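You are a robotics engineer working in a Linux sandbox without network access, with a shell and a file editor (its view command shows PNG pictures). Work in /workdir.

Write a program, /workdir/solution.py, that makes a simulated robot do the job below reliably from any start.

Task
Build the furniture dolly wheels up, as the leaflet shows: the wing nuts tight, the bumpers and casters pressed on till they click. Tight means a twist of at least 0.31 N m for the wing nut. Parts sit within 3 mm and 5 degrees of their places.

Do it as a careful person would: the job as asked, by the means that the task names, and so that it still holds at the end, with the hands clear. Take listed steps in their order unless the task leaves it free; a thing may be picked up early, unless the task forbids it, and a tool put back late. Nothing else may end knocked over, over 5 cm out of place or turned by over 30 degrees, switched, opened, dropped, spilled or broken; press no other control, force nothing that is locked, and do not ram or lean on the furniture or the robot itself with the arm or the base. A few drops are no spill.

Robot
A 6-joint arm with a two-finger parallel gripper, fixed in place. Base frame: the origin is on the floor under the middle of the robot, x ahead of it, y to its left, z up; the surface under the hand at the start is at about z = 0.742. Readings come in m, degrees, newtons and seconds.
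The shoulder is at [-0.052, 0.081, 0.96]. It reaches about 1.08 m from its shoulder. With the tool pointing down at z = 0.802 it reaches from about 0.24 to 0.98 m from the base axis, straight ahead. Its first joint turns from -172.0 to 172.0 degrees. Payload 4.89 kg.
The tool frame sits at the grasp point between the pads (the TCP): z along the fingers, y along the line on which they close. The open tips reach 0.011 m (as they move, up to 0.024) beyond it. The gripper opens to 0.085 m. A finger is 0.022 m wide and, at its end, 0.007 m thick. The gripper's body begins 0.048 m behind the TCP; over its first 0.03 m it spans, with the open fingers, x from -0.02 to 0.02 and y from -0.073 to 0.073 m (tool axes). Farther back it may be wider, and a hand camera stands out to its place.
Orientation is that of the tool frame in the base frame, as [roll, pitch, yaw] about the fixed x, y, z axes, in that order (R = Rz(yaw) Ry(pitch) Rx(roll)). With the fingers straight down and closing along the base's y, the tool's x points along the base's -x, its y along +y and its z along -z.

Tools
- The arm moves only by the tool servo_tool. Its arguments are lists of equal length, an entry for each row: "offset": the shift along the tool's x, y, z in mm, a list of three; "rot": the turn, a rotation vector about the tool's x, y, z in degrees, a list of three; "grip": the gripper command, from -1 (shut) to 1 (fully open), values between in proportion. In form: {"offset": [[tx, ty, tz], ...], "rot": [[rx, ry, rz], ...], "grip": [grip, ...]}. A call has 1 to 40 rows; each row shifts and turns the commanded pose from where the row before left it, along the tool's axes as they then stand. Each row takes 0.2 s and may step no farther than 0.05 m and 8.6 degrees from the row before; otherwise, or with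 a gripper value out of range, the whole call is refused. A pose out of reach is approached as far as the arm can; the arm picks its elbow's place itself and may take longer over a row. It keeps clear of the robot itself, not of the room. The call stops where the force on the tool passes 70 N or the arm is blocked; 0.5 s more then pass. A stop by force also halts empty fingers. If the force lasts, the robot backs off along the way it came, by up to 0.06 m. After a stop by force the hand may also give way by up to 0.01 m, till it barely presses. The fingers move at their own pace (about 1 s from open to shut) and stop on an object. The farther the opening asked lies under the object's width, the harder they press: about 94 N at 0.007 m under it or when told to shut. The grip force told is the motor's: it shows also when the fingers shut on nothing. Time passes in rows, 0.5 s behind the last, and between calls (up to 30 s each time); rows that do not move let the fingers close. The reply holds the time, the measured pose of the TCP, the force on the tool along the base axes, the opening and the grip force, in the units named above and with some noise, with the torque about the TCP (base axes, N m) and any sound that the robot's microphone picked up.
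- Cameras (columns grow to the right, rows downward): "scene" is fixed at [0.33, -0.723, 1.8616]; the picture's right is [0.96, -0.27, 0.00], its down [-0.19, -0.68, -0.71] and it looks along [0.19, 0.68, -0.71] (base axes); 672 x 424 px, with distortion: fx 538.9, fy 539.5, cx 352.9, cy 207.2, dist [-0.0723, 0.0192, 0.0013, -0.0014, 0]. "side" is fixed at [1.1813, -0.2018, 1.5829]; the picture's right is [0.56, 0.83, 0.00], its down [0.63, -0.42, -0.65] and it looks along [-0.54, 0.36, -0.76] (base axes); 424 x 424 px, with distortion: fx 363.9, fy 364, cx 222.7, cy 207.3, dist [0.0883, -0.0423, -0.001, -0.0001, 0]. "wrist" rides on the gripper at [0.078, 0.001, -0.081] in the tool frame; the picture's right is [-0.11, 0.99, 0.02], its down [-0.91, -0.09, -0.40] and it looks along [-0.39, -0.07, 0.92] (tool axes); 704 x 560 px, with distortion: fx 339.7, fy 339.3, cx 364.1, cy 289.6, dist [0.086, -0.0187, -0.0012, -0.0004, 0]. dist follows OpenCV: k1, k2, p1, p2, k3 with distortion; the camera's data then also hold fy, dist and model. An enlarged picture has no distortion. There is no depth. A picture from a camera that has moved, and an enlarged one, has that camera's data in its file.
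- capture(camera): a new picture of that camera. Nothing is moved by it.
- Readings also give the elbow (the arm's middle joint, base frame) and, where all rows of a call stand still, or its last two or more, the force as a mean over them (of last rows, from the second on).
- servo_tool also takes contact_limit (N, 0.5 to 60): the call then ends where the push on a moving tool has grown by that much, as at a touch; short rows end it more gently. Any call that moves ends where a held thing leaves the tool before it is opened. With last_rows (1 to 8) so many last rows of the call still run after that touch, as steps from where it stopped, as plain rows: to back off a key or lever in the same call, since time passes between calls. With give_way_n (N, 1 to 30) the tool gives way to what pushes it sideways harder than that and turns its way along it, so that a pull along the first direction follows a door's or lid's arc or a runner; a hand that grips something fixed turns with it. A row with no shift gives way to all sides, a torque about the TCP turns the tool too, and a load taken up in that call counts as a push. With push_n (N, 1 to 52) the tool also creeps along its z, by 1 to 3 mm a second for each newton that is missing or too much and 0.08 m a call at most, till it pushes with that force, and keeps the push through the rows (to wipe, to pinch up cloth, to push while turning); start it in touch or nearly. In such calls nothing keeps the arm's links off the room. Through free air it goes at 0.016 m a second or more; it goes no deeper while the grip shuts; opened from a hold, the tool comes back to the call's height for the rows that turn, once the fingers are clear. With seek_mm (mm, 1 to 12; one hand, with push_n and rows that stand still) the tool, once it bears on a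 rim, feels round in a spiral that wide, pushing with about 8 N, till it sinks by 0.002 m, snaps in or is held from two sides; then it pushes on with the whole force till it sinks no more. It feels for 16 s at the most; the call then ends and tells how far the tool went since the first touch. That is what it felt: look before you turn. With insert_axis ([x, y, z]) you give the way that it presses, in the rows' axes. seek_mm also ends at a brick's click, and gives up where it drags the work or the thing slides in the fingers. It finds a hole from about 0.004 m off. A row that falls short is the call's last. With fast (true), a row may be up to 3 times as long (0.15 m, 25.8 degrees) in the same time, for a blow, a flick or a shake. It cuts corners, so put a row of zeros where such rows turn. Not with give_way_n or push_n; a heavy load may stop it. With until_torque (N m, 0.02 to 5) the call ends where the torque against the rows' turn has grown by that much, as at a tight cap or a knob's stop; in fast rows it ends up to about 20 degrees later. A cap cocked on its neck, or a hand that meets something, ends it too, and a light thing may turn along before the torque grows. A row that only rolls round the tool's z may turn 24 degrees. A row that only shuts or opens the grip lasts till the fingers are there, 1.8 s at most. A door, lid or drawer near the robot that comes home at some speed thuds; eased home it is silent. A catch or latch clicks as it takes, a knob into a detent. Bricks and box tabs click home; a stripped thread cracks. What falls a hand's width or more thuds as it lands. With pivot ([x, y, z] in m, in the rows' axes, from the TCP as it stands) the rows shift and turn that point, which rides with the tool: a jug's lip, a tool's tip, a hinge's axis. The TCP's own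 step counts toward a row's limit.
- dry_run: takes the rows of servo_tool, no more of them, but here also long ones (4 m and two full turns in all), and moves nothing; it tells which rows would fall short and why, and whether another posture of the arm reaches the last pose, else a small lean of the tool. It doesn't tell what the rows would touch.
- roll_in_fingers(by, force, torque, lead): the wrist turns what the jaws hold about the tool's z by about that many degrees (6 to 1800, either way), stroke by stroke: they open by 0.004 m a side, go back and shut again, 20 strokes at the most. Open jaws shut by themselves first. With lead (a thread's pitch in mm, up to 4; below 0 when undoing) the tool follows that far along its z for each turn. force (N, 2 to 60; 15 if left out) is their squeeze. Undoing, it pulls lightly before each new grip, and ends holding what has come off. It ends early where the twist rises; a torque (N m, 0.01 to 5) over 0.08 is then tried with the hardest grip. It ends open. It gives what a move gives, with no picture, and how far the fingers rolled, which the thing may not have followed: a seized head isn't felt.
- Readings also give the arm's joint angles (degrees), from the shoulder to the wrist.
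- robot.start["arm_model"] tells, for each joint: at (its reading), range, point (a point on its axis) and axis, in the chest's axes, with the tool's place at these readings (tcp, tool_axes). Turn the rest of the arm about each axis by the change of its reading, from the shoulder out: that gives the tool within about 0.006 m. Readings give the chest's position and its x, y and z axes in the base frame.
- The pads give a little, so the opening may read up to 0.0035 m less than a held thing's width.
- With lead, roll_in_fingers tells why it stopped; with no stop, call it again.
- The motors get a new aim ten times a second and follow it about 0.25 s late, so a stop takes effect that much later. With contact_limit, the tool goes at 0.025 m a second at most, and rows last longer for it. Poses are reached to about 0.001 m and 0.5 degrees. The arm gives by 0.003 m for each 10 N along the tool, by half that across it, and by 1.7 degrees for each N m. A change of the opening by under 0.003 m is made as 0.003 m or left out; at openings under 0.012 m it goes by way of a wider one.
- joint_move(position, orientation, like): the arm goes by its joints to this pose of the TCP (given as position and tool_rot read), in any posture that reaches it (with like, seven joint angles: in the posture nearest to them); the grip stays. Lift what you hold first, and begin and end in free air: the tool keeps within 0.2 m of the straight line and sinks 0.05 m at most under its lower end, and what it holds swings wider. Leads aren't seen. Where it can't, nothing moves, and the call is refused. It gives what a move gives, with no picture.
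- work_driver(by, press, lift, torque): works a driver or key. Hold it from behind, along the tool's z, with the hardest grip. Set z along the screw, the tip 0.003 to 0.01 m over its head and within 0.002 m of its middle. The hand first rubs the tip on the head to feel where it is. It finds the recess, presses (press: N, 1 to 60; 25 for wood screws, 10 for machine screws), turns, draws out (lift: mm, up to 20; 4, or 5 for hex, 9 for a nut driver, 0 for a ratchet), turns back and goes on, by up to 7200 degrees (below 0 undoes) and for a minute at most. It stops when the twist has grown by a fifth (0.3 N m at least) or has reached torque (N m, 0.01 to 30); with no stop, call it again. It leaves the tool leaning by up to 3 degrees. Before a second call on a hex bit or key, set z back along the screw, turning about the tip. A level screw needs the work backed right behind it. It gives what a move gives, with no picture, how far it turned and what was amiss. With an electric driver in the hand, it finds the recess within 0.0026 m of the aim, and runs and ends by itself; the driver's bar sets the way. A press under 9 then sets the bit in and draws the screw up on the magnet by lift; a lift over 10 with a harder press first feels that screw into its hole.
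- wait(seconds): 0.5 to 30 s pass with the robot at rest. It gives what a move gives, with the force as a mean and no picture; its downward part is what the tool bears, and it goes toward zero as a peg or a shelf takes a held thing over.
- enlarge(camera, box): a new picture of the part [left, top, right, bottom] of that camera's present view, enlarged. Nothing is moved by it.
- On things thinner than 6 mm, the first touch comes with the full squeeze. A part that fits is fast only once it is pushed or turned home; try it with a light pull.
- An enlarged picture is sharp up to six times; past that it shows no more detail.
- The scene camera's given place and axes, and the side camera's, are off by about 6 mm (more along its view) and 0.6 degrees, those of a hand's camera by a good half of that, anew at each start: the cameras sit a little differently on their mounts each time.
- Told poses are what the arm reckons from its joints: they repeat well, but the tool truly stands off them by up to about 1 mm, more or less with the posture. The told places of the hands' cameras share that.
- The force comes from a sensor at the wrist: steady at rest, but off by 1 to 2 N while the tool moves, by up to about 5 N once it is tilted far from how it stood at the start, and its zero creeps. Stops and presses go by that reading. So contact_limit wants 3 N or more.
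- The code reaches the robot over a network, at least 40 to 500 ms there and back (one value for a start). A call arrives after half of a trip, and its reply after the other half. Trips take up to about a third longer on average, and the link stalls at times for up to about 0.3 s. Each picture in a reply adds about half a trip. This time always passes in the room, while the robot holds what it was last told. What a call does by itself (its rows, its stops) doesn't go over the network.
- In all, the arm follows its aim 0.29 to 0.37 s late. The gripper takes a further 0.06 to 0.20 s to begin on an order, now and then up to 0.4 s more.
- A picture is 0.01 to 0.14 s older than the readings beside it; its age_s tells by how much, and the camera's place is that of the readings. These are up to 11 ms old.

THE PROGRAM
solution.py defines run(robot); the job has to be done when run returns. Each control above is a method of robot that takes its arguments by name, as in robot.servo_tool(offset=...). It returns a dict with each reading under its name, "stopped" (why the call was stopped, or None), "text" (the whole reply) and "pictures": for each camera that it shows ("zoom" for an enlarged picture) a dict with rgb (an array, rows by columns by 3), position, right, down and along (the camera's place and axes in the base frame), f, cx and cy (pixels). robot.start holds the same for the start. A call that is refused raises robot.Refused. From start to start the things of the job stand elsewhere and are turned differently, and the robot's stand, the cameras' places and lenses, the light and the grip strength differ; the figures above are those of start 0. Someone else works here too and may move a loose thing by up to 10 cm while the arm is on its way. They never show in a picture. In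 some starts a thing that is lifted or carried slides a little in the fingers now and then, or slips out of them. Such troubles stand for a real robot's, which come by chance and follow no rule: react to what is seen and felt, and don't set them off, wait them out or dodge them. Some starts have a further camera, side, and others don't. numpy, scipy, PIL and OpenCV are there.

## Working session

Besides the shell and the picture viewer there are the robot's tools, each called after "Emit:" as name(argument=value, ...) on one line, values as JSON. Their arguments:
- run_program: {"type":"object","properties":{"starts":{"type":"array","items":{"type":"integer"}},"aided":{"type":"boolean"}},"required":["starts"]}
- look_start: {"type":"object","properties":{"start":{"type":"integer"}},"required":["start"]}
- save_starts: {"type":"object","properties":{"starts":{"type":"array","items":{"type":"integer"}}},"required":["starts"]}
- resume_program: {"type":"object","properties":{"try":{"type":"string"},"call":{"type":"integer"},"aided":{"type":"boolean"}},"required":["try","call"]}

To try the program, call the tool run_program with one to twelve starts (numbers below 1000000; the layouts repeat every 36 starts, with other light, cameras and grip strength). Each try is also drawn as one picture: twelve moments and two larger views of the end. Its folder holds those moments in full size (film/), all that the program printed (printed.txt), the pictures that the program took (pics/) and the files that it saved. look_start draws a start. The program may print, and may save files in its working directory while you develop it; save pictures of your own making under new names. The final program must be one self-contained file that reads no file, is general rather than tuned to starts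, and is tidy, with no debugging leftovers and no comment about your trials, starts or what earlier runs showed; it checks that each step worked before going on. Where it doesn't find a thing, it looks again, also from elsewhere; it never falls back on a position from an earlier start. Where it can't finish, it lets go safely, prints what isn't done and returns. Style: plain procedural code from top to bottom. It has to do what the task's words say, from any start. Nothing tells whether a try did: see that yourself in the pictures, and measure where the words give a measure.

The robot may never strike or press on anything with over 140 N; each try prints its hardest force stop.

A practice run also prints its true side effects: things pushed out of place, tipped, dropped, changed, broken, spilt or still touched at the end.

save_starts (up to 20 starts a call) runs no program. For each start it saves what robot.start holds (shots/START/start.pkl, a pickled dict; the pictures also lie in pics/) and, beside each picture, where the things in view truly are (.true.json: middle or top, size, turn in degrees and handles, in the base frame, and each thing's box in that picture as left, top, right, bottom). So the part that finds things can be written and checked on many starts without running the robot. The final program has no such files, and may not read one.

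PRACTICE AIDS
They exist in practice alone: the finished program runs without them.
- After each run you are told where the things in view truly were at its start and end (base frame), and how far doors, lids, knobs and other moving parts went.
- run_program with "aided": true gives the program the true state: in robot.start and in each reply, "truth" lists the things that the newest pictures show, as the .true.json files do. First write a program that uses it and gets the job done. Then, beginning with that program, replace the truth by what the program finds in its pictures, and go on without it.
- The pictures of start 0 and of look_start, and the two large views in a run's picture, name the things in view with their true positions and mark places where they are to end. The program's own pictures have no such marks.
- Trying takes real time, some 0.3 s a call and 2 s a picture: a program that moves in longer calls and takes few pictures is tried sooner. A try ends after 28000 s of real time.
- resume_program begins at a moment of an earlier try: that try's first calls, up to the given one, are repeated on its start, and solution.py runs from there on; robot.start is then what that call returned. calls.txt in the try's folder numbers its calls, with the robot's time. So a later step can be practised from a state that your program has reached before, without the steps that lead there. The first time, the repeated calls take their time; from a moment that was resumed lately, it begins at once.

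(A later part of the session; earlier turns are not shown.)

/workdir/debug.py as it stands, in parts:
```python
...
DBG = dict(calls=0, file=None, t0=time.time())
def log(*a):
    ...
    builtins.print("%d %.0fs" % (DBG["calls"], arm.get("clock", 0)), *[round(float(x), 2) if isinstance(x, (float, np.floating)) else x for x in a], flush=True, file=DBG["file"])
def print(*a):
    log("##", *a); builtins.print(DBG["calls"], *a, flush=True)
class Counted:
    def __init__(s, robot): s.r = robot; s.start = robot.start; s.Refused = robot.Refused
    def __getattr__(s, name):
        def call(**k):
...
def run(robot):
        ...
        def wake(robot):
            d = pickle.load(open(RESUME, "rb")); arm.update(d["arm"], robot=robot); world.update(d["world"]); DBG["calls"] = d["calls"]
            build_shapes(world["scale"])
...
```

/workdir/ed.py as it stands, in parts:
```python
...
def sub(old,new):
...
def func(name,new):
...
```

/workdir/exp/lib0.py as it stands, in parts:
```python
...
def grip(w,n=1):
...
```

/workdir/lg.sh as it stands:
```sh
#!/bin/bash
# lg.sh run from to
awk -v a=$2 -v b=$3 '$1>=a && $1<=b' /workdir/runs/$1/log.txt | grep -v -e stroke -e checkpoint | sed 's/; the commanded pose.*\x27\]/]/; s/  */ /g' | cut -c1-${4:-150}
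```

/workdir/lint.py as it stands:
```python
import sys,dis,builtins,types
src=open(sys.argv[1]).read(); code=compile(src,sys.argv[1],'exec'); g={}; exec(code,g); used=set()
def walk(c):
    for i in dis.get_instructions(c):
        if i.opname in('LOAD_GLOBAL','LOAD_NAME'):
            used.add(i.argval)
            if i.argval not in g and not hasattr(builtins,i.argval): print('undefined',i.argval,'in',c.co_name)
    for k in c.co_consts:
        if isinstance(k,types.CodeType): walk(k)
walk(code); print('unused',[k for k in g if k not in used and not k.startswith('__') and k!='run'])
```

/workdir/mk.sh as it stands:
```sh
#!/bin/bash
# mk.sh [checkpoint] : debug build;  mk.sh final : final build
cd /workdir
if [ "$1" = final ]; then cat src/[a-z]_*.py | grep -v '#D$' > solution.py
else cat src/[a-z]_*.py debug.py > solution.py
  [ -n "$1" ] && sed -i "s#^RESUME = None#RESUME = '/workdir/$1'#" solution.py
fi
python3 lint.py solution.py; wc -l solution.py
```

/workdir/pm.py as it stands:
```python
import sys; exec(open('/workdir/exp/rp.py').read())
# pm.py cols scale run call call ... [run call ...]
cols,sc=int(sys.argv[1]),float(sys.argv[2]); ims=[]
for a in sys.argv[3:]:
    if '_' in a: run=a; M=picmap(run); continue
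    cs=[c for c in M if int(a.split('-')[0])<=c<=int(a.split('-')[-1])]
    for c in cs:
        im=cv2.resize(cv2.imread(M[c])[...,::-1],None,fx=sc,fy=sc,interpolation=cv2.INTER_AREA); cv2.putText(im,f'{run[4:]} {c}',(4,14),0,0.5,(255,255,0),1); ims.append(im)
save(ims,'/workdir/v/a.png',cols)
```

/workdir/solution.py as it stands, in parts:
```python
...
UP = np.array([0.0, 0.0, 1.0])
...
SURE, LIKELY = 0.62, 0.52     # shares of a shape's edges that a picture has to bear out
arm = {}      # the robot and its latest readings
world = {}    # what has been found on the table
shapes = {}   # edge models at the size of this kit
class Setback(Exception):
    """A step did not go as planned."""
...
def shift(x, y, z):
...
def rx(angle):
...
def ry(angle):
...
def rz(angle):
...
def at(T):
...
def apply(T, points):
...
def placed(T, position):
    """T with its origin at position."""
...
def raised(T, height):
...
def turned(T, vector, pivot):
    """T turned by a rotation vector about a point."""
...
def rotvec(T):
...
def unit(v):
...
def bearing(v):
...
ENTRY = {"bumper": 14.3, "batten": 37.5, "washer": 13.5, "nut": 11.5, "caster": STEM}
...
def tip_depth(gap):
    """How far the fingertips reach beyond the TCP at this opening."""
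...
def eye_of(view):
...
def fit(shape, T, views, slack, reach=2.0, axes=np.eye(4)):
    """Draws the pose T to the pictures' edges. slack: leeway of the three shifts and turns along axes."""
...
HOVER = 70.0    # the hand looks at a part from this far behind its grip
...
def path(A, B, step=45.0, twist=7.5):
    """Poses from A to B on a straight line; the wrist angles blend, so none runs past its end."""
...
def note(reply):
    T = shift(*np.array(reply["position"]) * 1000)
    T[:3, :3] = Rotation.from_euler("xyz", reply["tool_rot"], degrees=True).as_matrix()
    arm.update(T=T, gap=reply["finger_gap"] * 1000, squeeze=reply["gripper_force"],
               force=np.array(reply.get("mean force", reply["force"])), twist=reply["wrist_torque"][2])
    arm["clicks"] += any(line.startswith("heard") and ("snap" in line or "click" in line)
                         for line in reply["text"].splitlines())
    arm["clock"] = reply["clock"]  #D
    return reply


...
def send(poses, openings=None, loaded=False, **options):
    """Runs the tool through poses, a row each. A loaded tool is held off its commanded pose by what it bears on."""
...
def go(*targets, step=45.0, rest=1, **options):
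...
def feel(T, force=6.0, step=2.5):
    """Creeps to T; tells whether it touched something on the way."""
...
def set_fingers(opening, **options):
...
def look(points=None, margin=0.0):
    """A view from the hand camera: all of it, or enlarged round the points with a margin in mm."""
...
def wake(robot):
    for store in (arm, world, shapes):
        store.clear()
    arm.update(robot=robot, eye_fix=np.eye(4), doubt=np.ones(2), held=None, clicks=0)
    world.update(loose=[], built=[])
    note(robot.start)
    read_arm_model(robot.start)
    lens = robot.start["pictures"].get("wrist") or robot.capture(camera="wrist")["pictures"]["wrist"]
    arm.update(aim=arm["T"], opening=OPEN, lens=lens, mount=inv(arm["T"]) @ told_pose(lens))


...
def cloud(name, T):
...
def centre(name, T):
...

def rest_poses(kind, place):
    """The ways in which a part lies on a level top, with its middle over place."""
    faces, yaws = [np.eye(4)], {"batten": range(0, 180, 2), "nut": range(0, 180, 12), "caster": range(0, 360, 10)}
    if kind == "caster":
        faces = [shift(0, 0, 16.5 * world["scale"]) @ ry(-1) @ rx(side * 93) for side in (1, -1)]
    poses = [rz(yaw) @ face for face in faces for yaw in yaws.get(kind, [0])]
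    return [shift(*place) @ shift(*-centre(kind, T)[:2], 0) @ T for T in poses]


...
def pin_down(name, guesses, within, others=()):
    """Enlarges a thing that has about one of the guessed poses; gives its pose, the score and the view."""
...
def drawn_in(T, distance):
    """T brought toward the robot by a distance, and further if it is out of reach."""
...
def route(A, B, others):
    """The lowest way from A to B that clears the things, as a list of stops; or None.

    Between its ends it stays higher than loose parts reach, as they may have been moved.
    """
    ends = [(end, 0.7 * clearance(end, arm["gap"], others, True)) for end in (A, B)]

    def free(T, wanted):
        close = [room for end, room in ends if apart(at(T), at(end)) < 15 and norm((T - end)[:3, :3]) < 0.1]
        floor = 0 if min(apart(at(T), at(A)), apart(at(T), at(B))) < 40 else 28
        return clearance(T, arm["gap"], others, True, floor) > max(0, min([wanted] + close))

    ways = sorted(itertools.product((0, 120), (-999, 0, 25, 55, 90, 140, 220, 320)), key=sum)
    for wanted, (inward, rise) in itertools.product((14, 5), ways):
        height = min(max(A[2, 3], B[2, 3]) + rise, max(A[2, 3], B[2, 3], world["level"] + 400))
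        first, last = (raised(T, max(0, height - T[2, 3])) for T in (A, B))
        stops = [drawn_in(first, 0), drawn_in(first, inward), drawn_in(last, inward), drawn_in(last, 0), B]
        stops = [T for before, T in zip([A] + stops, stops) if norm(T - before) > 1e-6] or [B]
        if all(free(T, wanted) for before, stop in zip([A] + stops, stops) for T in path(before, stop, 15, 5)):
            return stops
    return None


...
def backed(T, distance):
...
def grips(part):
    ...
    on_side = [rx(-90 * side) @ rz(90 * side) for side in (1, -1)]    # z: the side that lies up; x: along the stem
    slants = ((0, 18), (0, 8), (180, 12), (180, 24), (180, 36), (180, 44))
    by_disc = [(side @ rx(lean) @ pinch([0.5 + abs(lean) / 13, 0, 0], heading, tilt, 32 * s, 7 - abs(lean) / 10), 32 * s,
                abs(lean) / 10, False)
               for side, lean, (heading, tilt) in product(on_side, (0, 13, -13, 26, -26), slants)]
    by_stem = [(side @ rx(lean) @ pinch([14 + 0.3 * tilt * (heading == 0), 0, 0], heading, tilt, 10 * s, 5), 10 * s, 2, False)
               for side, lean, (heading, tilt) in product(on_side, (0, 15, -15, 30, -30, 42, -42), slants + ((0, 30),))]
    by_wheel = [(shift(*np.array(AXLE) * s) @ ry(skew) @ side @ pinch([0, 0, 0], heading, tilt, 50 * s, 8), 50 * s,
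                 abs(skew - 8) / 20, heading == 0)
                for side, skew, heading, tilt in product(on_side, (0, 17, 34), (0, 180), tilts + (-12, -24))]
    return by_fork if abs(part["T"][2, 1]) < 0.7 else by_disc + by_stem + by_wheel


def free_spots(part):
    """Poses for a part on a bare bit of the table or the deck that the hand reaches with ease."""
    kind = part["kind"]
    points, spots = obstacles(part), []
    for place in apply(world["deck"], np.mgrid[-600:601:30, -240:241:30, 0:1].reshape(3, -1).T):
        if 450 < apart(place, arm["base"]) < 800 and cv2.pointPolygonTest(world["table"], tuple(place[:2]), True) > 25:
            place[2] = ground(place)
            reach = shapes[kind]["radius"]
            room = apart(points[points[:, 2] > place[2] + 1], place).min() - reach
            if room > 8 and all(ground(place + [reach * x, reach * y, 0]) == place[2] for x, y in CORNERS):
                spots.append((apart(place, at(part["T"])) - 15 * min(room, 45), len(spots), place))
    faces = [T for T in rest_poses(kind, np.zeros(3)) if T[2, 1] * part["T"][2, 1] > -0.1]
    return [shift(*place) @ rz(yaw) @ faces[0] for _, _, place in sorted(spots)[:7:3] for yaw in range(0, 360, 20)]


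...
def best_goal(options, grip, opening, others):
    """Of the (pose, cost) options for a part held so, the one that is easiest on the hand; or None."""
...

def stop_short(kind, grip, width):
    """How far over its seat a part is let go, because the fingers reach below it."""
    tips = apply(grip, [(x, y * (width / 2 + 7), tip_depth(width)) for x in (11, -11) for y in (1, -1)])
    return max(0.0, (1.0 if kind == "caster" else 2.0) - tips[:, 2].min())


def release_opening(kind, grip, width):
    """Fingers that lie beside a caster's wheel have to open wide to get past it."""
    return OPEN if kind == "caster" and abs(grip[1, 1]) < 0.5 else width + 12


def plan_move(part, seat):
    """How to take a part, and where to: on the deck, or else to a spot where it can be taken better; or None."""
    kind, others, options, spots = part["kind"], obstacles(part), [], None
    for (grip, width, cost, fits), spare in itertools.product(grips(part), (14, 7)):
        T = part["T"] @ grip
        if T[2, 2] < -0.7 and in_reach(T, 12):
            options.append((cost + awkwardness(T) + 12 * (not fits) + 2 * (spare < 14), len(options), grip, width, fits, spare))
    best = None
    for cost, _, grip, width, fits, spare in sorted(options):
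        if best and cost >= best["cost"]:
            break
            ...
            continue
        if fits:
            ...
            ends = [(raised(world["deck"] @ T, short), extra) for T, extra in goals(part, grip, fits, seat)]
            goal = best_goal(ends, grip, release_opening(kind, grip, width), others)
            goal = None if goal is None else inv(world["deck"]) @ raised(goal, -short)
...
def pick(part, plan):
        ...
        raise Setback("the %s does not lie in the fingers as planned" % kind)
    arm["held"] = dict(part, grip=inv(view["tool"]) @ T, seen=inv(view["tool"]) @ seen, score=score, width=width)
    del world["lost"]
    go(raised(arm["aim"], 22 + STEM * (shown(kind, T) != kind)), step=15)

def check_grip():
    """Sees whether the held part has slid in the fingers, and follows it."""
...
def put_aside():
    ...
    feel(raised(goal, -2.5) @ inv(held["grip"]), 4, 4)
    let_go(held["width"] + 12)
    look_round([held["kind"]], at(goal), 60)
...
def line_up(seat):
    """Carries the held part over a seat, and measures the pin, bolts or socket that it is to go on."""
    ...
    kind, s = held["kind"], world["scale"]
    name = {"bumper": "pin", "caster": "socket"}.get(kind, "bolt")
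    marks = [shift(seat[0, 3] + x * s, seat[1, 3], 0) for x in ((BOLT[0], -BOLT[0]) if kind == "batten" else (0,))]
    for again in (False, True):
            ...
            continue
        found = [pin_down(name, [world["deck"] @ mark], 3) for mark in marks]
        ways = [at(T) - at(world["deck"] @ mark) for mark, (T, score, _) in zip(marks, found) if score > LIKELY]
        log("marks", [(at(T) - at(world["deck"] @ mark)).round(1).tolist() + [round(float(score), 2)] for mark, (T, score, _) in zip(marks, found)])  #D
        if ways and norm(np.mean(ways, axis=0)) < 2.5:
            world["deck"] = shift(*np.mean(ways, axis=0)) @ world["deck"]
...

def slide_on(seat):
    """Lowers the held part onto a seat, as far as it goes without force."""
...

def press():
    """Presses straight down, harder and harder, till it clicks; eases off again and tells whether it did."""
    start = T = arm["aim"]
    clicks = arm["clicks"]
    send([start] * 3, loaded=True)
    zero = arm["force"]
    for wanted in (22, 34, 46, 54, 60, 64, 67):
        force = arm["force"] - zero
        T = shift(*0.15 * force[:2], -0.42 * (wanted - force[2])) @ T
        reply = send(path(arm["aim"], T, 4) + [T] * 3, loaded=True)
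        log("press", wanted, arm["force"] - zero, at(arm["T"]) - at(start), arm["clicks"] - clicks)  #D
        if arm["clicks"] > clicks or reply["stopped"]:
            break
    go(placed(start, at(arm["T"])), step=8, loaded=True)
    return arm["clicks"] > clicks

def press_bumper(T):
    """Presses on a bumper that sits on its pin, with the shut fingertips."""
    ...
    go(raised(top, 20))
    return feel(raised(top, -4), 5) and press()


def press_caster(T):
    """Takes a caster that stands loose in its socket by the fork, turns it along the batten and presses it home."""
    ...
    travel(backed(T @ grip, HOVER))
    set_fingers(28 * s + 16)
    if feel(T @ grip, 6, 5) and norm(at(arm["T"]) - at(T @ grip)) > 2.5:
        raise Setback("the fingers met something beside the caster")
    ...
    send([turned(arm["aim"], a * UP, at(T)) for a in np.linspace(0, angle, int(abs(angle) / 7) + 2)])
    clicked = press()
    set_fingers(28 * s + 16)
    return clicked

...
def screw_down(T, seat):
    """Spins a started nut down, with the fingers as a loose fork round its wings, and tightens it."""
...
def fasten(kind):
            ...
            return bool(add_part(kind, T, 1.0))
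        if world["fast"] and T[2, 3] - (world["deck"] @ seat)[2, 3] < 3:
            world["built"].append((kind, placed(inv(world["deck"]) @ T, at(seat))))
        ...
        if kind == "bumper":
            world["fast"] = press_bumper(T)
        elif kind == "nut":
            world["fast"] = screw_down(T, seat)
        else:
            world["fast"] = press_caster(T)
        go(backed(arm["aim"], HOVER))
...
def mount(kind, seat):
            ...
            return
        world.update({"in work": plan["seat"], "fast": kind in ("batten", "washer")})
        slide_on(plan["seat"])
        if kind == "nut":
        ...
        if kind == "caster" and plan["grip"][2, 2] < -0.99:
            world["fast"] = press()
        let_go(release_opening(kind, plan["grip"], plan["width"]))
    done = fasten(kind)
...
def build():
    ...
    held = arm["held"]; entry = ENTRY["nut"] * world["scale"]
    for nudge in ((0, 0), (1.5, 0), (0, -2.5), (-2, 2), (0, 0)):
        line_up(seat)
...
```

```bash
cd /workdir && grep -v -e confirm -e "check deck" -e '  !' runs/018_start5/log.txt | sed 's/  */ /g' | cut -c1-520
```

```text
380 457s plan nut [ 427. -148. 8.] 19.46 7.4 [-16. 0. -0. 18.] [39. -0. -0. 3.]
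387 470s gripped nut 18.4 19.46 96.9 [ 0.4 -0.2 -0.1]
388 470s in hand [ 0. -0.2 0. ] [-0. -0. -0.9] [-0.3 0.3 0.5] [ 0. -0.4 0.1] 0.98
391 479s check grip [ 0.1 -0. 0. ] [0.2 0.6 0. ] 0.97 18.4
393 479s marks [[0.1, 0.3, 0.0, 0.85]]
395 483s slid on (0, 0) [0. 0.3 9.6] 11.78 [-0.3 0.8 1.2]
396 488s seek [0. 0.4 9.6] [-1. -0.2 8.6] stopped in row 3: it sank and bears again, or is held from two sides; the commanded pose is now the measured one ['stopped in row 3: it sank and bears again, or is held from two sides; the commanded pose is now the measured one'] ['stopped', 'text', 'clock', 'position', 'tool_rot', 'force', 'mean force', 'wrist_torque', 'finger_gap', 'gripper_force', 'joint angles', 'elbow', "joints allow a turn about the tool's z of", 'the tool went since the first touch', 'chest position'
399 491s check grip [ 0.1 -0. 0.2] [ 0.9 0.6 -0.3] 0.98 18.4
401 491s marks [[0.2, 0.2, 0.0, 0.86]]
403 495s slid on (1.5, 0) [-1.2 0.6 9.9] 11.78 [-0.9 4.6 -1.9]
404 501s seek [-1.4 0.6 10. ] [-1.5 1.7 8.7] stopped in row 3: it sank and bears again, or is held from two sides; the commanded pose is now the measured one ['stopped in row 3: it sank and bears again, or is held from two sides; the commanded pose is now the measured one'] ['stopped', 'text', 'clock', 'position', 'tool_rot', 'force', 'mean force', 'wrist_torque', 'finger_gap', 'gripper_force', 'joint angles', 'elbow', "joints allow a turn about the tool's z of", 'the tool went since the first touch', 'chest positi
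407 504s check grip [-0.1 0. 0.8] [ 1.1 -0.2 1.2] 0.75 18.1
409 504s marks [[0.1, 0.3, 0.0, 0.86]]
411 510s slid on (0, -2.5) [0.5 2.3 9.9] 11.78 [ 0.5 -0.8 1. ]
412 527s seek [-0.8 0.2 10. ] [1.4 1.2 7.4] None [] ['stopped', 'text', 'clock', 'position', 'tool_rot', 'force', 'mean force', 'wrist_torque', 'finger_gap', 'gripper_force', 'joint angles', 'elbow', "joints allow a turn about the tool's z of", 'the tool went since the first touch', 'chest position', 'chest axes', 'pictures']
415 529s check grip [ 0.7 -0.2 0.5] [-0.1 3.4 -2.6] 0.97 18.1
417 529s marks [[0.1, 0.2, 0.0, 0.97]]
419 534s slid on (-2, 2) [ 1.5 -0.7 11.3] 11.78 [0. 0.2 0.5]
420 540s seek [ 1.7 -1.2 11.3] [ 1.4 -1.5 8.1] stopped in row 3: it sank and bears again, or is held from two sides; the commanded pose is now the measured one ['stopped in row 3: it sank and bears again, or is held from two sides; the commanded pose is now the measured one'] ['stopped', 'text', 'clock', 'position', 'tool_rot', 'force', 'mean force', 'wrist_torque', 'finger_gap', 'gripper_force', 'joint angles', 'elbow', "joints allow a turn about the tool's z of", 'the tool went since the first touch', 'chest posi
423 542s check grip [-0.5 -0.1 0.8] [-0.2 -2.7 -3.3] 0.86 17.7
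425 542s marks [[0.1, 0.2, 0.0, 0.94]]
427 547s slid on (0, 0) [0. 0.2 9.8] 11.78 [-0.7 0.7 -2.7]
428 552s seek [-0.4 -0.3 9.9] [-2. -0.9 7.9] stopped in row 3: it sank and bears again, or is held from two sides; the commanded pose is now the measured one ['stopped in row 3: it sank and bears again, or is held from two sides; the commanded pose is now the measured one'] ['stopped', 'text', 'clock', 'position', 'tool_rot', 'force', 'mean force', 'wrist_torque', 'finger_gap', 'gripper_force', 'joint angles', 'elbow', "joints allow a turn about the tool's z of", 'the tool went since the first touch', 'chest positi
431 555s check grip [0.1 0.2 0.1] [ 0.2 0.8 -3.3] 0.98 17.7
433 555s marks [[0.2, 0.2, 0.0, 0.94]]
433 555s aside [-270. 120. 2.]
441 569s found nut [-268.9 119.7 0. ] 1.0 0.96
442 572s ## Not done: 4 x nut, 4 x caster.
442 572s checkpoint real 474 cpu 4
```

```bash
cd /workdir && ./lg.sh 016_start4 392 680 | grep -e "slid on" -e "check grip" -e gripped -e marks| cut -c1-90 | awk '{printf "%s%s", $0, (/slid on|gripped/ ? "\n" : " || ")}' | sed 's/[0-9]*s //g' | head -30; python3 pm.py 4 0.6 016_start4 399 402 488 491
```

```text
398 gripped nut 18.0 19.08 80.0 [-0.3 -0.3 0.1]
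402 check grip [ 1.2 -0. 0.9] [0. 0.9 2.7] 0.98 17.3 || 404 mark[[0.2, 0.2, 0.0, 1.0]] || 406 slid on [ 0. -0.5 11.3] 11.55 0.0 [-0.5 0. 0.5]
409 check grip [ 0.1 -0. -0. ] [0.1 0.1 0.3] 0.99 17.3 || 411 mark[[0.2, 0.1, 0.0, 0.99]] || 413 slid on [ 0.2 -0.1 11.7] 11.55 0.0 [-1.7 0.2 0.6]
416 check grip [ 0.1 -0. -0.1] [0.1 0.2 0.3] 0.97 17.3 || 418 mark[[0.3, 0.2, 0.0, 0.99]] || 420 slid on [-0.4 0.5 12.1] 11.55 0.0 [-0.9 0.9 0.9]
423 check grip [-0. 0. 0.1] [0.1 0.1 0.4] 0.98 17.3 || 425 mark[[0.1, 0.2, 0.0, 0.98]] || 427 slid on [ 0.4 -0.1 11.9] 11.55 0.0 [-1.1 0.4 0.2]
430 check grip [ 0.2 -0. -0.1] [0.1 0.3 0.4] 0.98 17.3 || 432 mark[[0.2, 0.1, 0.0, 0.99]] || 434 slid on [-0.2 0.4 8. ] 11.55 0.0 [-0.7 0.7 0.8]
487 gripped nut 18.0 19.08 79.1 [-0.4 0. -0.1]
491 check grip [0.9 0. 0.8] [0.1 0.7 2. ] 0.99 17.5 || 493 mark[[0.1, 0.0, 0.0, 1.0]] || 495 slid on [ 0.2 -0.3 11.3] 11.55 0.0 [-1.4 0.2 1.1]
498 check grip [-0.2 -0. 0.1] [ 0. -0.2 0.1] 0.99 17.5 || 500 mark[[0.1, -0.0, 0.0, 0.99]] || 502 slid on [ 0. -0.6 10.9] 11.55 0.0 [-1.4 0.3 1.4]
505 check grip [-0.1 0. 0.1] [-0.1 -0. 0.1] 0.98 17.5 || 507 mark[[0.0, -0.0, 0.0, 1.0]] || 509 slid on [ 0.4 0.3 12.9] 11.55 0.0 [-0.5 0.6 1.5]
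512 check grip [-0.1 0. 0.1] [-0.1 0. 0.1] 1.0 17.5 || 514 mark[[-0.0, -0.0, 0.0, 1.0]] || 516 slid on [ 0.1 -0.3 11.1] 11.55 0.0 [-0.6 -0.3 1.3]
519 check grip [-0.1 0. 0.1] [-0. 0.2 0.1] 0.99 17.5 || 521 mark[[-0.0, -0.0, 0.0, 1.0]] || 523 slid on [-0. 0.4 9.5] 11.55 0.0 [-0.9 -0.4 -0.2]
547 gripped nut 18.0 19.08 80.0 [-0.5 0.1 -0.2]
551 check grip [ 0.3 0. -0.4] [0.1 0. 0.3] 0.97 18.0 || 553 mark[[0.1, 0.1, 0.0, 1.0]] || 555 slid on [-0.1 0.3 6.7] 11.55 0.0 [-0.6 0.5 1. ]
607 gripped nut 17.5 19.08 79.9 [0.6 0.3 0.7]
611 check grip [ 0.7 0. -0.7] [-0. 0.6 -0.4] 0.98 17.5 || 613 mark[[0.2, 0.1, 0.0, 0.99]] || 615 slid on [ 0.4 -0.3 10.9] 11.55 0.0 [-1.2 0.4 0.7]
618 check grip [ 0.3 0. -0.3] [-0.2 0.3 0.1] 1.0 17.5 || 620 mark[[0.2, 0.0, 0.0, 1.0]] || 622 slid on [-0.2 -0.3 11.1] 11.55 0.0 [-1.3 0.3 0.9]
625 check grip [ 0.3 0. -0.2] [-0.1 0.8 0.1] 0.98 17.5 || 627 mark[[0.4, 0.1, 0.0, 0.99]] || 629 slid on [ 0.3 0.4 12.4] 11.55 0.0 [-1.3 0.6 0.7]
632 check grip [ 0.1 -0. -0. ] [0.2 0.6 0.2] 0.98 17.5 || 634 mark[[0.3, 0.1, 0.0, 0.99]] || 636 slid on [ 0.1 0.3 12.4] 11.55 0.0 [-1.2 0.8 0.9]
639 check grip [ 0.4 -0.1 1.1] [ 0.2 0.8 -1.3] 0.99 17.3 || 641 mark[[0.3, 0.1, 0.0, 0.99]] || 643 slid on [-0.2 0.6 11. ] 11.55 0.0 [-1.1 0.5 0.9]
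667 gripped nut 18.0 19.08 80.0 [-0.2 -0.3 -0.2]
671 check grip [ 0.4 0. -0.4] [ 0. 0.2 -0.4] 0.98 18.0 || 673 mark[[0.2, 0.0, 0.0, 0.99]] || 675 slid on [-0.9 0.4 6.8] 11.55 0.15 [-1.6 0.1 0.5]
```

View /workdir/v/a.png

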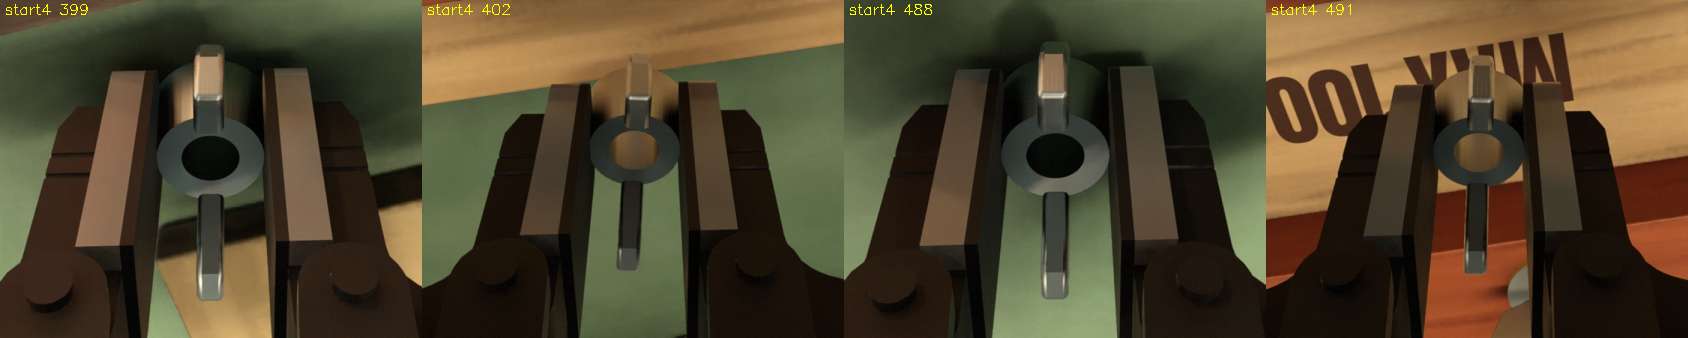

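```bash
cd /workdir && ls runs/016_start4/ck5* runs/016_start4/ck6* && tail -17 solution.py > /tmp/exp.py && ./mk.sh runs/016_start4/ck540.pkl && sed 's/((0, 0), (1.5, 0), (0, -2.5), (-2, 2), (0, 0))/((0,0),(1, 0), (0, 1.2), (-1.5,0), (0, -2.5), (2, 2), (0, 0))/; s/, \[l for l in r.*/, r.get("the tool went since the first touch"))/' /tmp/exp.py >> solution.py; tail -8 solution.py
```

```text
runs/016_start4/ck532.pkl
runs/016_start4/ck537.pkl
runs/016_start4/ck600.pkl
runs/016_start4/ck652.pkl
runs/016_start4/ck657.pkl
unused []
1610 solution.py
        home = shift(*nudge, 0) @ world["deck"] @ seat @ inv(held["grip"])
        go(raised(home, entry + 18), raised(home, entry + 4))
        feel(raised(home, 0), 5, 2)
        log("slid on", nudge, at(arm["T"]) - at(home), entry, arm["force"])
        r = send([arm["aim"]] * 3, push_n=8, seek_mm=4)
        log("seek", at(arm["T"]) - at(home), arm["force"], r["stopped"], r.get("the tool went since the first touch"))
        go(raised(arm["aim"], 20))
    line_up(seat)
```

```bash
cd /workdir && sed -i 's/ck540/ck537/' solution.py
```

```text
(no output)
```

Emit:
resume_program(try="016_start4", call=537)

```text
start 4: the program ran to its end; ended at 836 s after 108 calls; force stops 0; side effects: none; picture: runs/019_start4/film.png
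truly, at the start (base frame, m): caster batten middle [0.473, 0.587, 0.751], turned -148.0 degrees; caster batten middle [0.358, 0.617, 0.751], turned 22.0 degrees; washer middle [0.659, -0.036, 0.759], turned -57.0 degrees; washer middle [0.727, 0.008, 0.759], turned -57.0 degrees; washer middle [0.794, 0.051, 0.759], turned -57.0 degrees; washer middle [0.861, 0.095, 0.759], turned -57.0 degrees; corner bumper middle [0.278, 0.707, 0.746], turned 134.0 degrees; wing nut middle [0.653, -0.132, 0.749], turned -163.0 degrees; caster middle [0.855, -0.11, 0.754], turned -25.0 degrees; corner bumper middle [0.642, 0.761, 0.746], turned 124.0 degrees; wing nut middle [0.892, 0.046, 0.757], turned -105.0 degrees; caster middle [0.952, -0.058, 0.754], turned -30.0 degrees; corner bumper middle [0.164, 0.663, 0.746], turned -134.0 degrees; wing nut middle [0.712, -0.175, 0.749], turned -176.0 degrees; caster middle [0.908, 0.232, 0.754], turned -41.0 degrees; corner bumper middle [0.522, 0.786, 0.746], turned 81.0 degrees
truly, at the end (base frame, m): caster batten middle [0.524, 0.257, 0.769], turned 135.0 degrees; caster batten middle [0.613, 0.343, 0.769], turned -46.0 degrees; washer middle [0.581, 0.377, 0.781], turned 9.0 degrees; washer middle [0.492, 0.291, 0.781], turned -4.0 degrees; washer middle [0.648, 0.309, 0.781], turned -12.0 degrees; washer middle [0.559, 0.222, 0.781], turned -34.0 degrees; corner bumper middle [0.613, 0.095, 0.764], turned 88.0 degrees; wing nut middle [0.58, 0.378, 0.793], turned 125.0 degrees; caster middle [0.855, -0.11, 0.754], turned -25.0 degrees; corner bumper middle [0.366, 0.349, 0.764], turned 129.0 degrees; wing nut middle [0.892, 0.046, 0.757], turned -105.0 degrees; caster middle [0.952, -0.058, 0.754], turned -30.0 degrees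; corner bumper middle [0.773, 0.251, 0.764], turned 171.0 degrees; wing nut middle [0.334, 0.451, 0.749], turned -133.0 degrees; caster middle [0.908, 0.232, 0.754], turned -41.0 degrees; corner bumper middle [0.526, 0.504, 0.764], turned 85.0 degrees
645 Not done: 3 x nut, 4 x caster.
```

```bash
cd /workdir && grep -v -e confirm -e "check deck" -e '  !' -e marks runs/019_start4/log.txt | sed 's/  */ /g; s/; the commanded pose is now the measured one//' | cut -c1-220
```

```text
537 606s plan nut [-270. 32. 0.] 19.08 7.37 [44. 0. 0. 5.] [23. -0. -0. -0.]
544 616s gripped nut 18.0 19.08 79.8 [-0.2 0.1 0.1]
545 616s in hand [-0.1 -0.1 -0. ] [ 0. -0. 0.5] [-0.5 -0.4 0.6] [-0.2 0.2 -0. ] 0.98
548 621s check grip [0. 0.1 0. ] [-0.5 0.1 0.7] 0.97 18.0
552 625s slid on (0, 0) [-0.2 -0.3 6.9] 11.55 [-0.7 0.9 1. ]
553 642s seek [ 0.3 -0.8 7. ] [-1.5 1. 8.5] None [0.0005, -0.0005, 0.0001]
556 644s check grip [-0. 0.1 0.3] [ 0.5 -0.1 0.4] 0.97 18.0
560 648s deck again [-3.9 -3.7 -0. ] 0.91
562 652s check grip [0.1 0.1 2.8] [-0.1 0.4 1.1] 0.98 17.3
566 655s slid on (1, 0) [-0.1 0.3 10.4] 11.55 [-1.2 0.1 1.5]
567 673s seek [-2.5 0.4 7.1] [-1.6 0.2 8.4] None [-0.0024, 0.0002, -0.0031]
570 675s check grip [ 0.1 -0. 0.2] [0.6 0.3 0.2] 0.96 17.3
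574 678s slid on (0, 1.2) [-0.4 0. 12.4] 11.55 [-1.1 0.6 1.1]
575 696s seek [-7.8 0.4 7.3] [-1.6 0.4 8.2] None [-0.0077, 0.0005, -0.0048]
578 698s check grip [ 0.1 -0. 0.6] [0.6 0.5 0.3] 0.98 17.3
582 701s deck again [-9.5 3.2 -0. ] 0.92
584 705s check grip [ 0.1 -0. 0.6] [0.6 0.5 0.3] 0.99 17.3
588 709s slid on (-1.5, 0) [-0.6 -0.5 12.8] 11.55 [-2.1 0.5 0.9]
589 726s seek [0.6 2.1 7.8] [-1.7 0.6 8.4] None [0.0011, 0.0023, -0.0048]
592 728s check grip [ 0.1 -0. 1. ] [0.6 0.3 0.4] 0.98 16.8
596 732s slid on (0, -2.5) [-0.3 0.7 11.4] 11.55 [-1.6 0.3 0.4]
597 749s seek [ 1.9 -3. 7.3] [-1.5 0.8 8.3] None [0.0022, -0.0038, -0.0041]
600 751s check grip [ 0. -0.2 0.3] [ 1.1 0. -0.2] 0.96 16.8
604 754s deck again [-2.1 -6.2 -0. ] 0.92
606 758s check grip [ 0. -0.1 0.3] [ 0.5 0. -0.1] 0.97 16.8
610 762s slid on (2, 2) [ 0. -0.3 11.2] 11.55 [-0.9 0.6 1.1]
611 779s seek [-1.3 -4.5 7.9] [-1.8 0.5 8.4] None [-0.0009, -0.0041, -0.0034]
614 781s check grip [ 0.8 -0.6 1.3] [ 4.3 3.9 -0.4] 0.97 16.8
618 785s deck again [ 6.6 -17.8 -0. ] 0.9
620 789s check grip [ 1.2 -0.5 0.5] [3.4 5.7 2.3] 0.94 16.3
624 793s slid on (0, 0) [-0.3 -0.2 10.9] 11.55 [-1.3 0.5 1.1]
625 810s seek [ 2.9 1.9 11.2] [-2.7 -0.1 8.8] None [0.0032, 0.002, 0.0006]
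628 812s check grip [-5.2 -0.4 -2. ] [-0.4 0.6 -2.8] 0.96 4.0
632 817s deck again [ 4.2 4.6 -0. ] 0.88
634 820s check grip [ 0.2 -0.2 -0.4] [ 0.6 1.2 -0.2] 0.94 4.0
636 820s aside [-270. -60. 2.]
644 833s found nut [-272.7 -63. -0. ] 1.0 0.96
645 836s ## Not done: 3 x nut, 4 x caster.
645 836s checkpoint real 987 cpu 7
645 836s checkpoint real 987 cpu 7
```

```bash
cd /workdir && python3 - <<'E'
from ed import *
func('stop_short','''
def stop_short(kind, grip, width):
    """How far over its seat a part is let go: the fingers may reach below it, and a caster must not click in askew."""
    if kind == "caster":
        return 0.0 if grip[2, 2] < -0.99 else 4.0
    tips = apply(grip, [(x, y * (width / 2 + 7), tip_depth(width)) for x in (11, -11) for y in (1, -1)])
    return max(0.0, 2.0 - tips[:, 2].min())
''')
func('release_opening','')
sub('goal = best_goal(ends, grip, release_opening(kind, grip, width), others)','goal = best_goal(ends, grip, width + 12, others)')
sub('let_go(release_opening(kind, plan["grip"], plan["width"]))','let_go()')
sub('let_go(held["width"] + 12)','let_go()')
func('let_go','''
def let_go():
    """Opens the fingers and backs out."""
    held, arm["held"] = arm["held"], None
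    set_fingers(held["width"] + 12)
    go(backed(arm["aim"], HOVER))
''')
func('check_grip','''
def swung(angle):
    """A caster turned about its axle; held by the wheel, its fork hangs so."""
    return turned(np.eye(4), [0, angle, 0], shapes["caster"]["middle"])


def check_grip():
    """Sees whether the held part has slid in the fingers, and follows it."""
    held = arm["held"]
    kind, shape = held["kind"], shapes[held["kind"]]
    by_wheel = kind == "caster" and held["width"] > 40
    view = look(cloud(kind, arm["T"] @ held["grip"]), 10 + 10 * by_wheel)
    view["screens"] = view["screens"][:1]
    tool, slack, pads = view["tool"], (3, 1, 3, 3, 5, 5), [0, 0, tip_depth(held["width"]) - 6]

    def best(starts):
        return max((fit(shape, start, [view], slack, 2.5, tool) for start in starts), key=lambda result: result[1])

    swings = [swung(angle) for angle in (range(-40, 41, 4) if by_wheel else [0])]
    T, score = best(tool @ held["seen"] @ swing for swing in swings)
    if score < held["score"] - 0.12:
        other, _ = best(tool @ shift(x, 0, z) @ turned(held["seen"], [0, pitch, 0], pads) for x, z, pitch in
                        itertools.product((0, 3, -3, 6, -6, 10, -10), (0, 4, 8, -4), (0, 9, -9, 20, -20)))
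        T, score = max(best(other @ swing for swing in swings), (T, score + 0.03), key=lambda result: result[1])
    # The distance from the lens is the least sure measure; take it so that the slide is the most nearly downward.
    ray, moved = unit(centre(kind, T) - at(eye_of(view))), centre(kind, T) - centre(kind, tool @ held["seen"])
    doubt = 40 / shape["radius"]
    seen = inv(tool) @ shift(*-ray * np.clip(moved[:2] @ ray[:2] / (ray[:2] @ ray[:2]), -doubt, doubt)) @ T
    if kind in ("bumper", "washer"):
        seen = seen @ rz(-bearing((inv(held["seen"]) @ seen)[:3, 0]))
    if by_wheel:
        held["swing"] = rotvec(inv(held["seen"]) @ seen)[1]
        seen = seen @ swung(-held["swing"])
    slide = seen @ inv(held["seen"])
    log("check grip", at(seen) - at(held["seen"]), rotvec(slide), score, arm["gap"], held["swing"])  #D
    if score < LIKELY or abs(arm["gap"] - held["width"]) > 4.5:
        raise Setback("the %s has turned in the fingers" % kind)
    if norm(centre(kind, seen) - centre(kind, held["seen"])) > 0.7 or norm(rotvec(slide)) > (0.4 if kind == "batten" else 2):
        held.update(grip=slide @ held["grip"], seen=seen)
''')
sub('score=score, width=width)\n','score=score, width=width, swing=0)\n')
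func('slide_on','''
def wiggle(home, radius):
    """Bears lightly on the held part and moves it in a small circle over its home, so that it finds its way."""
    middle = raised(home, arm["T"][2, 3] - home[2, 3] - 2)
    send([shift(*apply(rz(angle), [radius, 0, 0])) @ middle for angle in range(0, 451, 30)] + [middle] * 2, loaded=True)


def slide_on(seat):
    """Lowers the held part onto a seat, as far as it goes without force."""
    held = arm["held"]
    kind, entry = held["kind"], ENTRY[held["kind"]] * world["scale"]
    for attempt in range(3):
        line_up(seat)
        T, short = world["deck"] @ seat, stop_short(kind, inv(held["grip"]), held["width"])
        home = T @ inv(held["grip"])
        over = shift(*apply(T, -entry * UP) - apply(T @ swung(held["swing"]), -entry * UP)) @ home
        go(raised(over, entry + 18), raised(over, entry + 4))
        if held["swing"]:    # the stem's tip goes into the socket's mouth, and the caster is righted about it
            feel(raised(over, entry - 3), 8)
            log("tip in", at(arm["T"]) - at(over), arm["force"])  #D
            feel(raised(home, entry - 4), 10)
            log("righted", at(arm["T"]) - at(home), arm["force"])  #D
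        for radius in (0, 0.9, 1.8):
            if radius:
                wiggle(home, radius)
            feel(raised(home, short - 1), 8 if kind in ("batten", "caster") else 5, 4 if kind == "batten" else 2)
            left = arm["T"][2, 3] - home[2, 3]
            log("slid on", at(arm["T"]) - at(home), entry, short, arm["force"])  #D
            if left < (entry - 2 + 0.4 * (attempt + radius) if kind == "nut" else short + 2.5):
                return
        go(raised(arm["aim"], entry + 18 - left))
    raise Setback("the %s does not go on" % kind)
''')
sub('found = [pin_down(name, [world["deck"] @ mark], 3) for mark in marks]','found = [pin_down(name, [world["deck"] @ mark], doubt + 0.5) for mark in marks]')
sub('if ways and norm(np.mean(ways, axis=0)) < 2.5:','if ways and norm(np.mean(ways, axis=0)) < doubt:')
sub('''    name = {"bumper": "pin", "caster": "socket"}.get(kind, "bolt")
''','''    name, doubt = {"bumper": ("pin", 2.5), "caster": ("socket", 6)}.get(kind, ("bolt", 2.5))
''')
# clicks
func('press','''
def press():
    """Presses straight down, harder and harder, till it has clicked, and eases off again."""
    start = T = arm["aim"]
    send([start] * 3, loaded=True)
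    zero = arm["force"]
    for wanted in (22, 34, 46, 54, 60, 64, 67):
        force = arm["force"] - zero
        T = shift(*0.15 * force[:2], -0.42 * (wanted - force[2])) @ T
        if arm["clicked"] or send(path(arm["aim"], T, 4) + [T] * 3, loaded=True)["stopped"]:
            break
        log("press", wanted, arm["force"] - zero, at(arm["T"]) - at(start), arm["clicked"])  #D
    go(placed(start, at(arm["T"])), step=8, loaded=True)
''')
sub('''    arm["clicks"] += any(line.startswith("heard") and ("snap" in line or "click" in line)
                         for line''','''    arm["clicked"] |= any(line.startswith("heard") and ("snap" in line or "click" in line)
                          for line''')
sub('held=None, clicks=0)','held=None, clicked=False)')
sub('''    return feel(raised(top, -4), 5) and press()''','''    if feel(raised(top, -4), 5):
        press()''')
sub('''    clicked = press()
    set_fingers(28 * s + 16)
    return clicked''','''    press()
    set_fingers(28 * s + 16)''')
sub('''        if world["fast"] and T[2, 3]''','''        fast = {"bumper": arm["clicked"], "caster": arm["clicked"], "nut": world["tight"]}.get(kind, True)
        if fast and T[2, 3]''')
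sub('world["fast"] = press_bumper(T)','press_bumper(T)')
sub('world["fast"] = screw_down(T, seat)','world["tight"] = screw_down(T, seat)')
sub('world["fast"] = press_caster(T)','press_caster(T)')
sub('''        world.update({"in work": plan["seat"], "fast": kind in ("batten", "washer")})
''','''        world["in work"], world["tight"], arm["clicked"] = plan["seat"], False, False
''')
sub('world["fast"] = press()','press()')
sub('''    faces = [T for T in rest_poses(kind, np.zeros(3)) if T[2, 1] * part["T"][2, 1] > -0.1]
    return [shift(*place) @ rz(yaw) @ faces[0] for _, _, place in sorted(spots)[:7:3] for yaw in range(0, 360, 20)]''',
'''    return [T for _, _, place in sorted(spots)[:7:3] for T in rest_poses(kind, place, range(0, 360, 20))]''')
func('rest_poses','''
def rest_poses(kind, place, yaws=None):
    """The ways in which a part lies on a level top, with its middle over place."""
    faces = [np.eye(4)]
    if kind == "caster":
        faces = [shift(0, 0, 16.5 * world["scale"]) @ ry(-1) @ rx(side * 93) for side in (1, -1)]
    yaws = yaws or {"batten": range(0, 180, 2), "nut": range(0, 180, 12), "caster": range(0, 360, 10)}.get(kind, [0])
    poses = [rz(yaw) @ face for face in faces for yaw in yaws]
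    return [shift(*place) @ shift(*-centre(kind, T)[:2], 0) @ T for T in poses]
''')
sub('''    ways = sorted(itertools.product((0, 120), (-999, 0, 25, 55, 90, 140, 220, 320)), key=sum)
    for wanted, (inward, rise) in''','''    ways = sorted(itertools.product((0, 120), (0, 120), (-999, 0, 25, 55, 90, 140, 220, 320)), key=lambda w: sum(w[:2]) + max(w[2], -1))
    for wanted, (inward, then, rise) in''')
sub('drawn_in(first, inward), drawn_in(last, inward)','drawn_in(first, inward), drawn_in(last, then)')
sub('''                for side, skew, heading, tilt in product(on_side, (0, 17, 34), (0, 180), tilts + (-12, -24))]''','''                for side, skew, heading, tilt in product(on_side, (-5, 10, 25, 38), (0, 180), tilts + (-12, -24))]''')
sub('abs(skew - 8) / 20, heading == 0)','abs(skew - 15) / 20, heading == 0)')
s=open('debug.py').read()
s=s.replace('arm.update(d["arm"], robot=robot);','arm.update(clicked=False); arm.update(d["arm"], robot=robot);')
s=s.replace('''def print(*a):
    log("##", *a); builtins.print(DBG["calls"], *a, flush=True)''','''def print(*a):
    log("##", *a); builtins.print(DBG["calls"], a[0].replace("Trying again: ", "")[:44], flush=True)
    DBG["setbacks"] = DBG.get("setbacks", 0) + 1
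    if DBG["setbacks"] == LIMIT: raise Setback("debug limit")
LIMIT = 9''')
open('debug.py','w').write(s)
E
./mk.sh runs/016_start10/ck689.pkl; sed -i 's/^LIMIT = 9/LIMIT = 3/' solution.py
```

```text
unused []
1629 solution.py
```

Emit:
resume_program(try="016_start10", call=689)

```text
start 10: the program ran to its end; ended at 1371 s after 157 calls; force stops 0; side effects: none; picture: runs/020_start10/film.png
truly, at the start (base frame, m): caster batten middle [0.335, 0.659, 0.753], turned 38.0 degrees; caster batten middle [0.274, 0.726, 0.753], turned 50.0 degrees; washer middle [0.583, 0.121, 0.761], turned -55.0 degrees; washer middle [0.648, 0.169, 0.761], turned 128.0 degrees; washer middle [0.715, 0.214, 0.761], turned 112.0 degrees; washer middle [0.78, 0.261, 0.761], turned -42.0 degrees; corner bumper middle [0.143, 0.853, 0.748], turned 127.0 degrees; wing nut middle [0.726, -0.032, 0.751], turned 77.0 degrees; caster middle [0.54, 0.183, 0.778], turned -55.0 degrees; corner bumper middle [0.43, 0.908, 0.748], turned -142.0 degrees; wing nut middle [0.892, 0.133, 0.751], turned -114.0 degrees; caster middle [0.776, 0.034, 0.755], turned 55.0 degrees; corner bumper middle [0.171, 0.773, 0.748], turned -63.0 degrees; wing nut middle [0.739, 0.45, 0.751], turned -2.0 degrees; caster middle [0.451, 0.189, 0.755], turned 131.0 degrees; corner bumper middle [0.237, 0.87, 0.748], turned -161.0 degrees
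truly, at the end (base frame, m): caster batten middle [0.542, 0.504, 0.771], turned -53.0 degrees; caster batten middle [0.443, 0.428, 0.771], turned -53.0 degrees; washer middle [0.512, 0.542, 0.783], turned 7.0 degrees; washer middle [0.413, 0.466, 0.783], turned 159.0 degrees; washer middle [0.571, 0.465, 0.783], turned 136.0 degrees; washer middle [0.472, 0.39, 0.783], turned -21.0 degrees; corner bumper middle [0.474, 0.674, 0.766], turned 104.0 degrees; wing nut middle [0.513, 0.542, 0.795], turned 133.0 degrees; caster middle [0.623, 0.399, 0.798], turned -52.0 degrees; corner bumper middle [0.296, 0.539, 0.766], turned -145.0 degrees; wing nut middle [0.571, 0.465, 0.795], turned 114.0 degrees; caster middle [0.466, 0.603, 0.798], turned -52.0 degrees; corner bumper middle [0.688, 0.392, 0.766], turned -115.0 degrees; wing nut middle [0.413, 0.466, 0.795], turned -50.0 degrees; caster middle [0.523, 0.322, 0.798], turned -52.0 degrees; corner bumper middle [0.511, 0.257, 0.766], turned 106.0 degrees
846 The dolly is built.
```

```bash
cd /workdir && ./lg.sh 020_start10 689 2000 130 | grep -v -e confirm -e '!' -e gripped -e press | head -70
```

```text
689 1108s plan caster [ 199. -213. 16.] 32.17 11.72 [ 3. 10. 4. -37.] False
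697 1118s in hand [ 0.7 -0.3 0.1] [-0.1 0.1 0.6] [-0.5 -0.4 0.5] [0. 0.3 0.1] 0.93
698 1120s aside [-268.1 -87.2 18.6]
706 1133s found caster [-268.7 -89.2 16.1] -0.02 0.89
706 1133s plan caster [-269. -89. 16.] 50.27 12.11 [ 63. -1. -3. 148.] [ 68. -90. -60. -25.]
714 1148s in hand [-0. -0.4 0.2] [-0.2 0. 0. ] [-0.1 0.5 0.3] [0.4 0.1 0.1] 0.92
718 1159s check grip [-0.1 0. -0.2] [ 0. -0.3 -0. ] 0.92 49.6 -16.31
719 1159s check deck [ 0.8 -1.7 0. ] -0.08 1.0
720 1159s marks [[-0.9, 2.4, 0.0, 0.99]]
722 1164s tip in [-0.2 0.3 18. ] [ 0.1 -3.3 -0.9]
723 1166s righted [ 0.2 -0.1 18.9] [ 0.1 -2.3 6. ]
724 1168s slid on [ 1. 0.7 19. ] 21.11 4.0 [ 0.4 -3.1 1.5]
726 1175s slid on [-0.8 -0.7 2.8] 21.11 4.0 [ 0.4 -3.4 -0.9]
731 1184s check deck [-0. -1.2 -0. ] 0.03 1.0
732 1184s on seat caster [0.2 0.6 1.1] [-0.3 0.4 1. ] 0.85
732 1184s found caster [-129.1 -61.8 45.3] 1.0 1.0
732 1184s plan caster [-129. -62. 45.] 28.15 26.45 [47. -0. -0. 9.] [21. -0. -0. 74.]
740 1194s in hand [-0. -0.2 0.1] [-0.3 0.4 -0.5] [-0.1 -0.1 0.5] [ 0.3 -0.3 0.1] 0.83
743 1200s check grip [-0.3 0.3 0.1] [-0.3 -0.4 -0.2] 0.87 28.1 0
744 1200s check deck [ 0.2 0.6 -0. ] 0.04 0.98
745 1200s marks [[-0.2, -0.0, 0.0, 0.96]]
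747 1207s slid on [-0.1 -0.1 1.4] 21.11 0.0 [-0.9 -0.5 4.7]
756 1221s check deck [ 0. 0. -0.] 0.02 0.91
757 1221s on seat caster [-0.1 -0.1 1. ] [-0.2 -0.1 0.6] 0.9
757 1221s plan caster [500. -40. 16.] 50.27 11.97 [ -8. -3. -1. -158.] [ 68. -90. -60. -10.]
765 1234s in hand [-0.3 0.1 0. ] [ 0.4 -0. 0.7] [ 0.4 -0.1 0.3] [-0. -0.4 0. ] 0.92
768 1243s check grip [-0.2 -0.1 -0.1] [ 0.2 -0.2 -0. ] 0.92 49.6 -23.22
769 1243s check deck [ 1. -2.2 0. ] -0.04 1.0
770 1243s marks [[-0.9, 2.6, 0.0, 1.0]]
772 1247s tip in [ 0. -0.4 18.1] [-0.3 -3.7 -1.4]
773 1250s righted [ 0.1 -0.5 17. ] [-0.3 -3.2 -1.3]
774 1253s slid on [-0.1 -0.1 3.8] 21.11 4.0 [-0.2 -3.1 -1.6]
779 1261s check deck [-0.1 -0.5 -0. ] 0.02 1.0
780 1261s on seat caster [0.8 0.6 1.1] [-0.2 0.4 1. ] 0.83
780 1261s found caster [-128.7 -61.3 45.3] 1.0 1.0
780 1261s plan caster [-129. -61. 45.] 28.15 26.52 [47. -0. -0. 9.] [45. -0. -0. 98.]
788 1272s in hand [-0.3 -0.2 0.1] [-0. 0.8 -0. ] [-0.2 -0.1 0.6] [ 0.3 -0.3 -0. ] 0.8
791 1277s check grip [-0.5 -0.2 0.2] [ 0.2 -0.7 -0. ] 0.89 28.1 0
792 1277s check deck [-0.2 0.1 -0. ] 0.05 0.93
793 1277s marks [[-0.1, 0.1, 0.0, 0.99]]
795 1284s slid on [-0. -0.1 1.1] 21.11 0.0 [-0.5 -0.5 4.2]
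804 1300s check deck [ 0.2 -0.2 -0. ] -0.03 0.99
805 1300s on seat caster [-0.1 0.3 1. ] [-0.1 -0. 0.6] 0.87
805 1300s plan caster [-58. 184. 17.] 50.27 4.72 [ 36. 0. 3. -33.] [ 68. -90. -60. 5.]
813 1310s in hand [-0. -0.2 0. ] [ 0.1 -0.2 0.5] [-0.1 -0.4 0.3] [-0.3 -0. 0. ] 0.94
816 1319s check grip [ 0.1 -0. -0. ] [-0. -0. -0.] 0.93 50.0 -16.61
817 1319s check deck [ 0.9 -1.9 0. ] -0.03 1.0
818 1319s marks [[-0.8, 2.6, 0.0, 1.0]]
820 1323s tip in [-0.1 0. 18.6] [-0.3 -3.6 -1.1]
821 1326s righted [ 0. -0.1 17. ] [-1. -2.9 -0.8]
822 1328s slid on [-0.3 0.1 2.3] 21.11 4.0 [ 0. -3.7 -0.9]
827 1336s check deck [ 0.1 -0.6 -0. ] -0.01 1.0
828 1336s on seat caster [0.1 0.4 1.1] [-0.3 0.5 -0.6] 0.84
843 1367s check deck [ 0.2 -0.5 -0. ] -0.04 1.0
844 1367s on seat caster [0.3 0.4 1. ] [ -0.1 -0.2 -89.8] 0.86
846 1371s ## The dolly is built.
```

```bash
cd /workdir && ls runs | tail -4 && ./mk.sh && for r in "016_start3 258 262" "016_start1 821 826" "016_start12 818 823" "017_start10 1118 1122"; do set -- $r; sed -n "$2,$3p" runs/$1/calls.txt | tr '\n' ';'; echo; done; python3 pm.py 4 0.6 016_start3 259-262 016_start1 822-826 016_start12 819-823 017_start10 1119-1122
```

```text
017_start10
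018_start5
019_start4
020_start10
unused []
1629 solution.py
258 201.0 s enlarge;259 202.2 s servo_tool;260 203.3 s servo_tool;261 205.1 s servo_tool;262 205.4 s enlarge;
821 1580.0 s enlarge;822 1581.6 s servo_tool;823 1582.8 s servo_tool;824 1584.5 s servo_tool;825 1585.0 s enlarge;826 1586.7 s servo_tool;
818 1469.8 s enlarge;819 1471.3 s servo_tool;820 1472.5 s servo_tool;821 1474.0 s servo_tool;822 1474.4 s enlarge;823 1476.1 s servo_tool;
1118 1710.6 s enlarge;1119 1711.8 s servo_tool;1120 1712.8 s servo_tool;1121 1714.2 s servo_tool;1122 1714.4 s enlarge;
```

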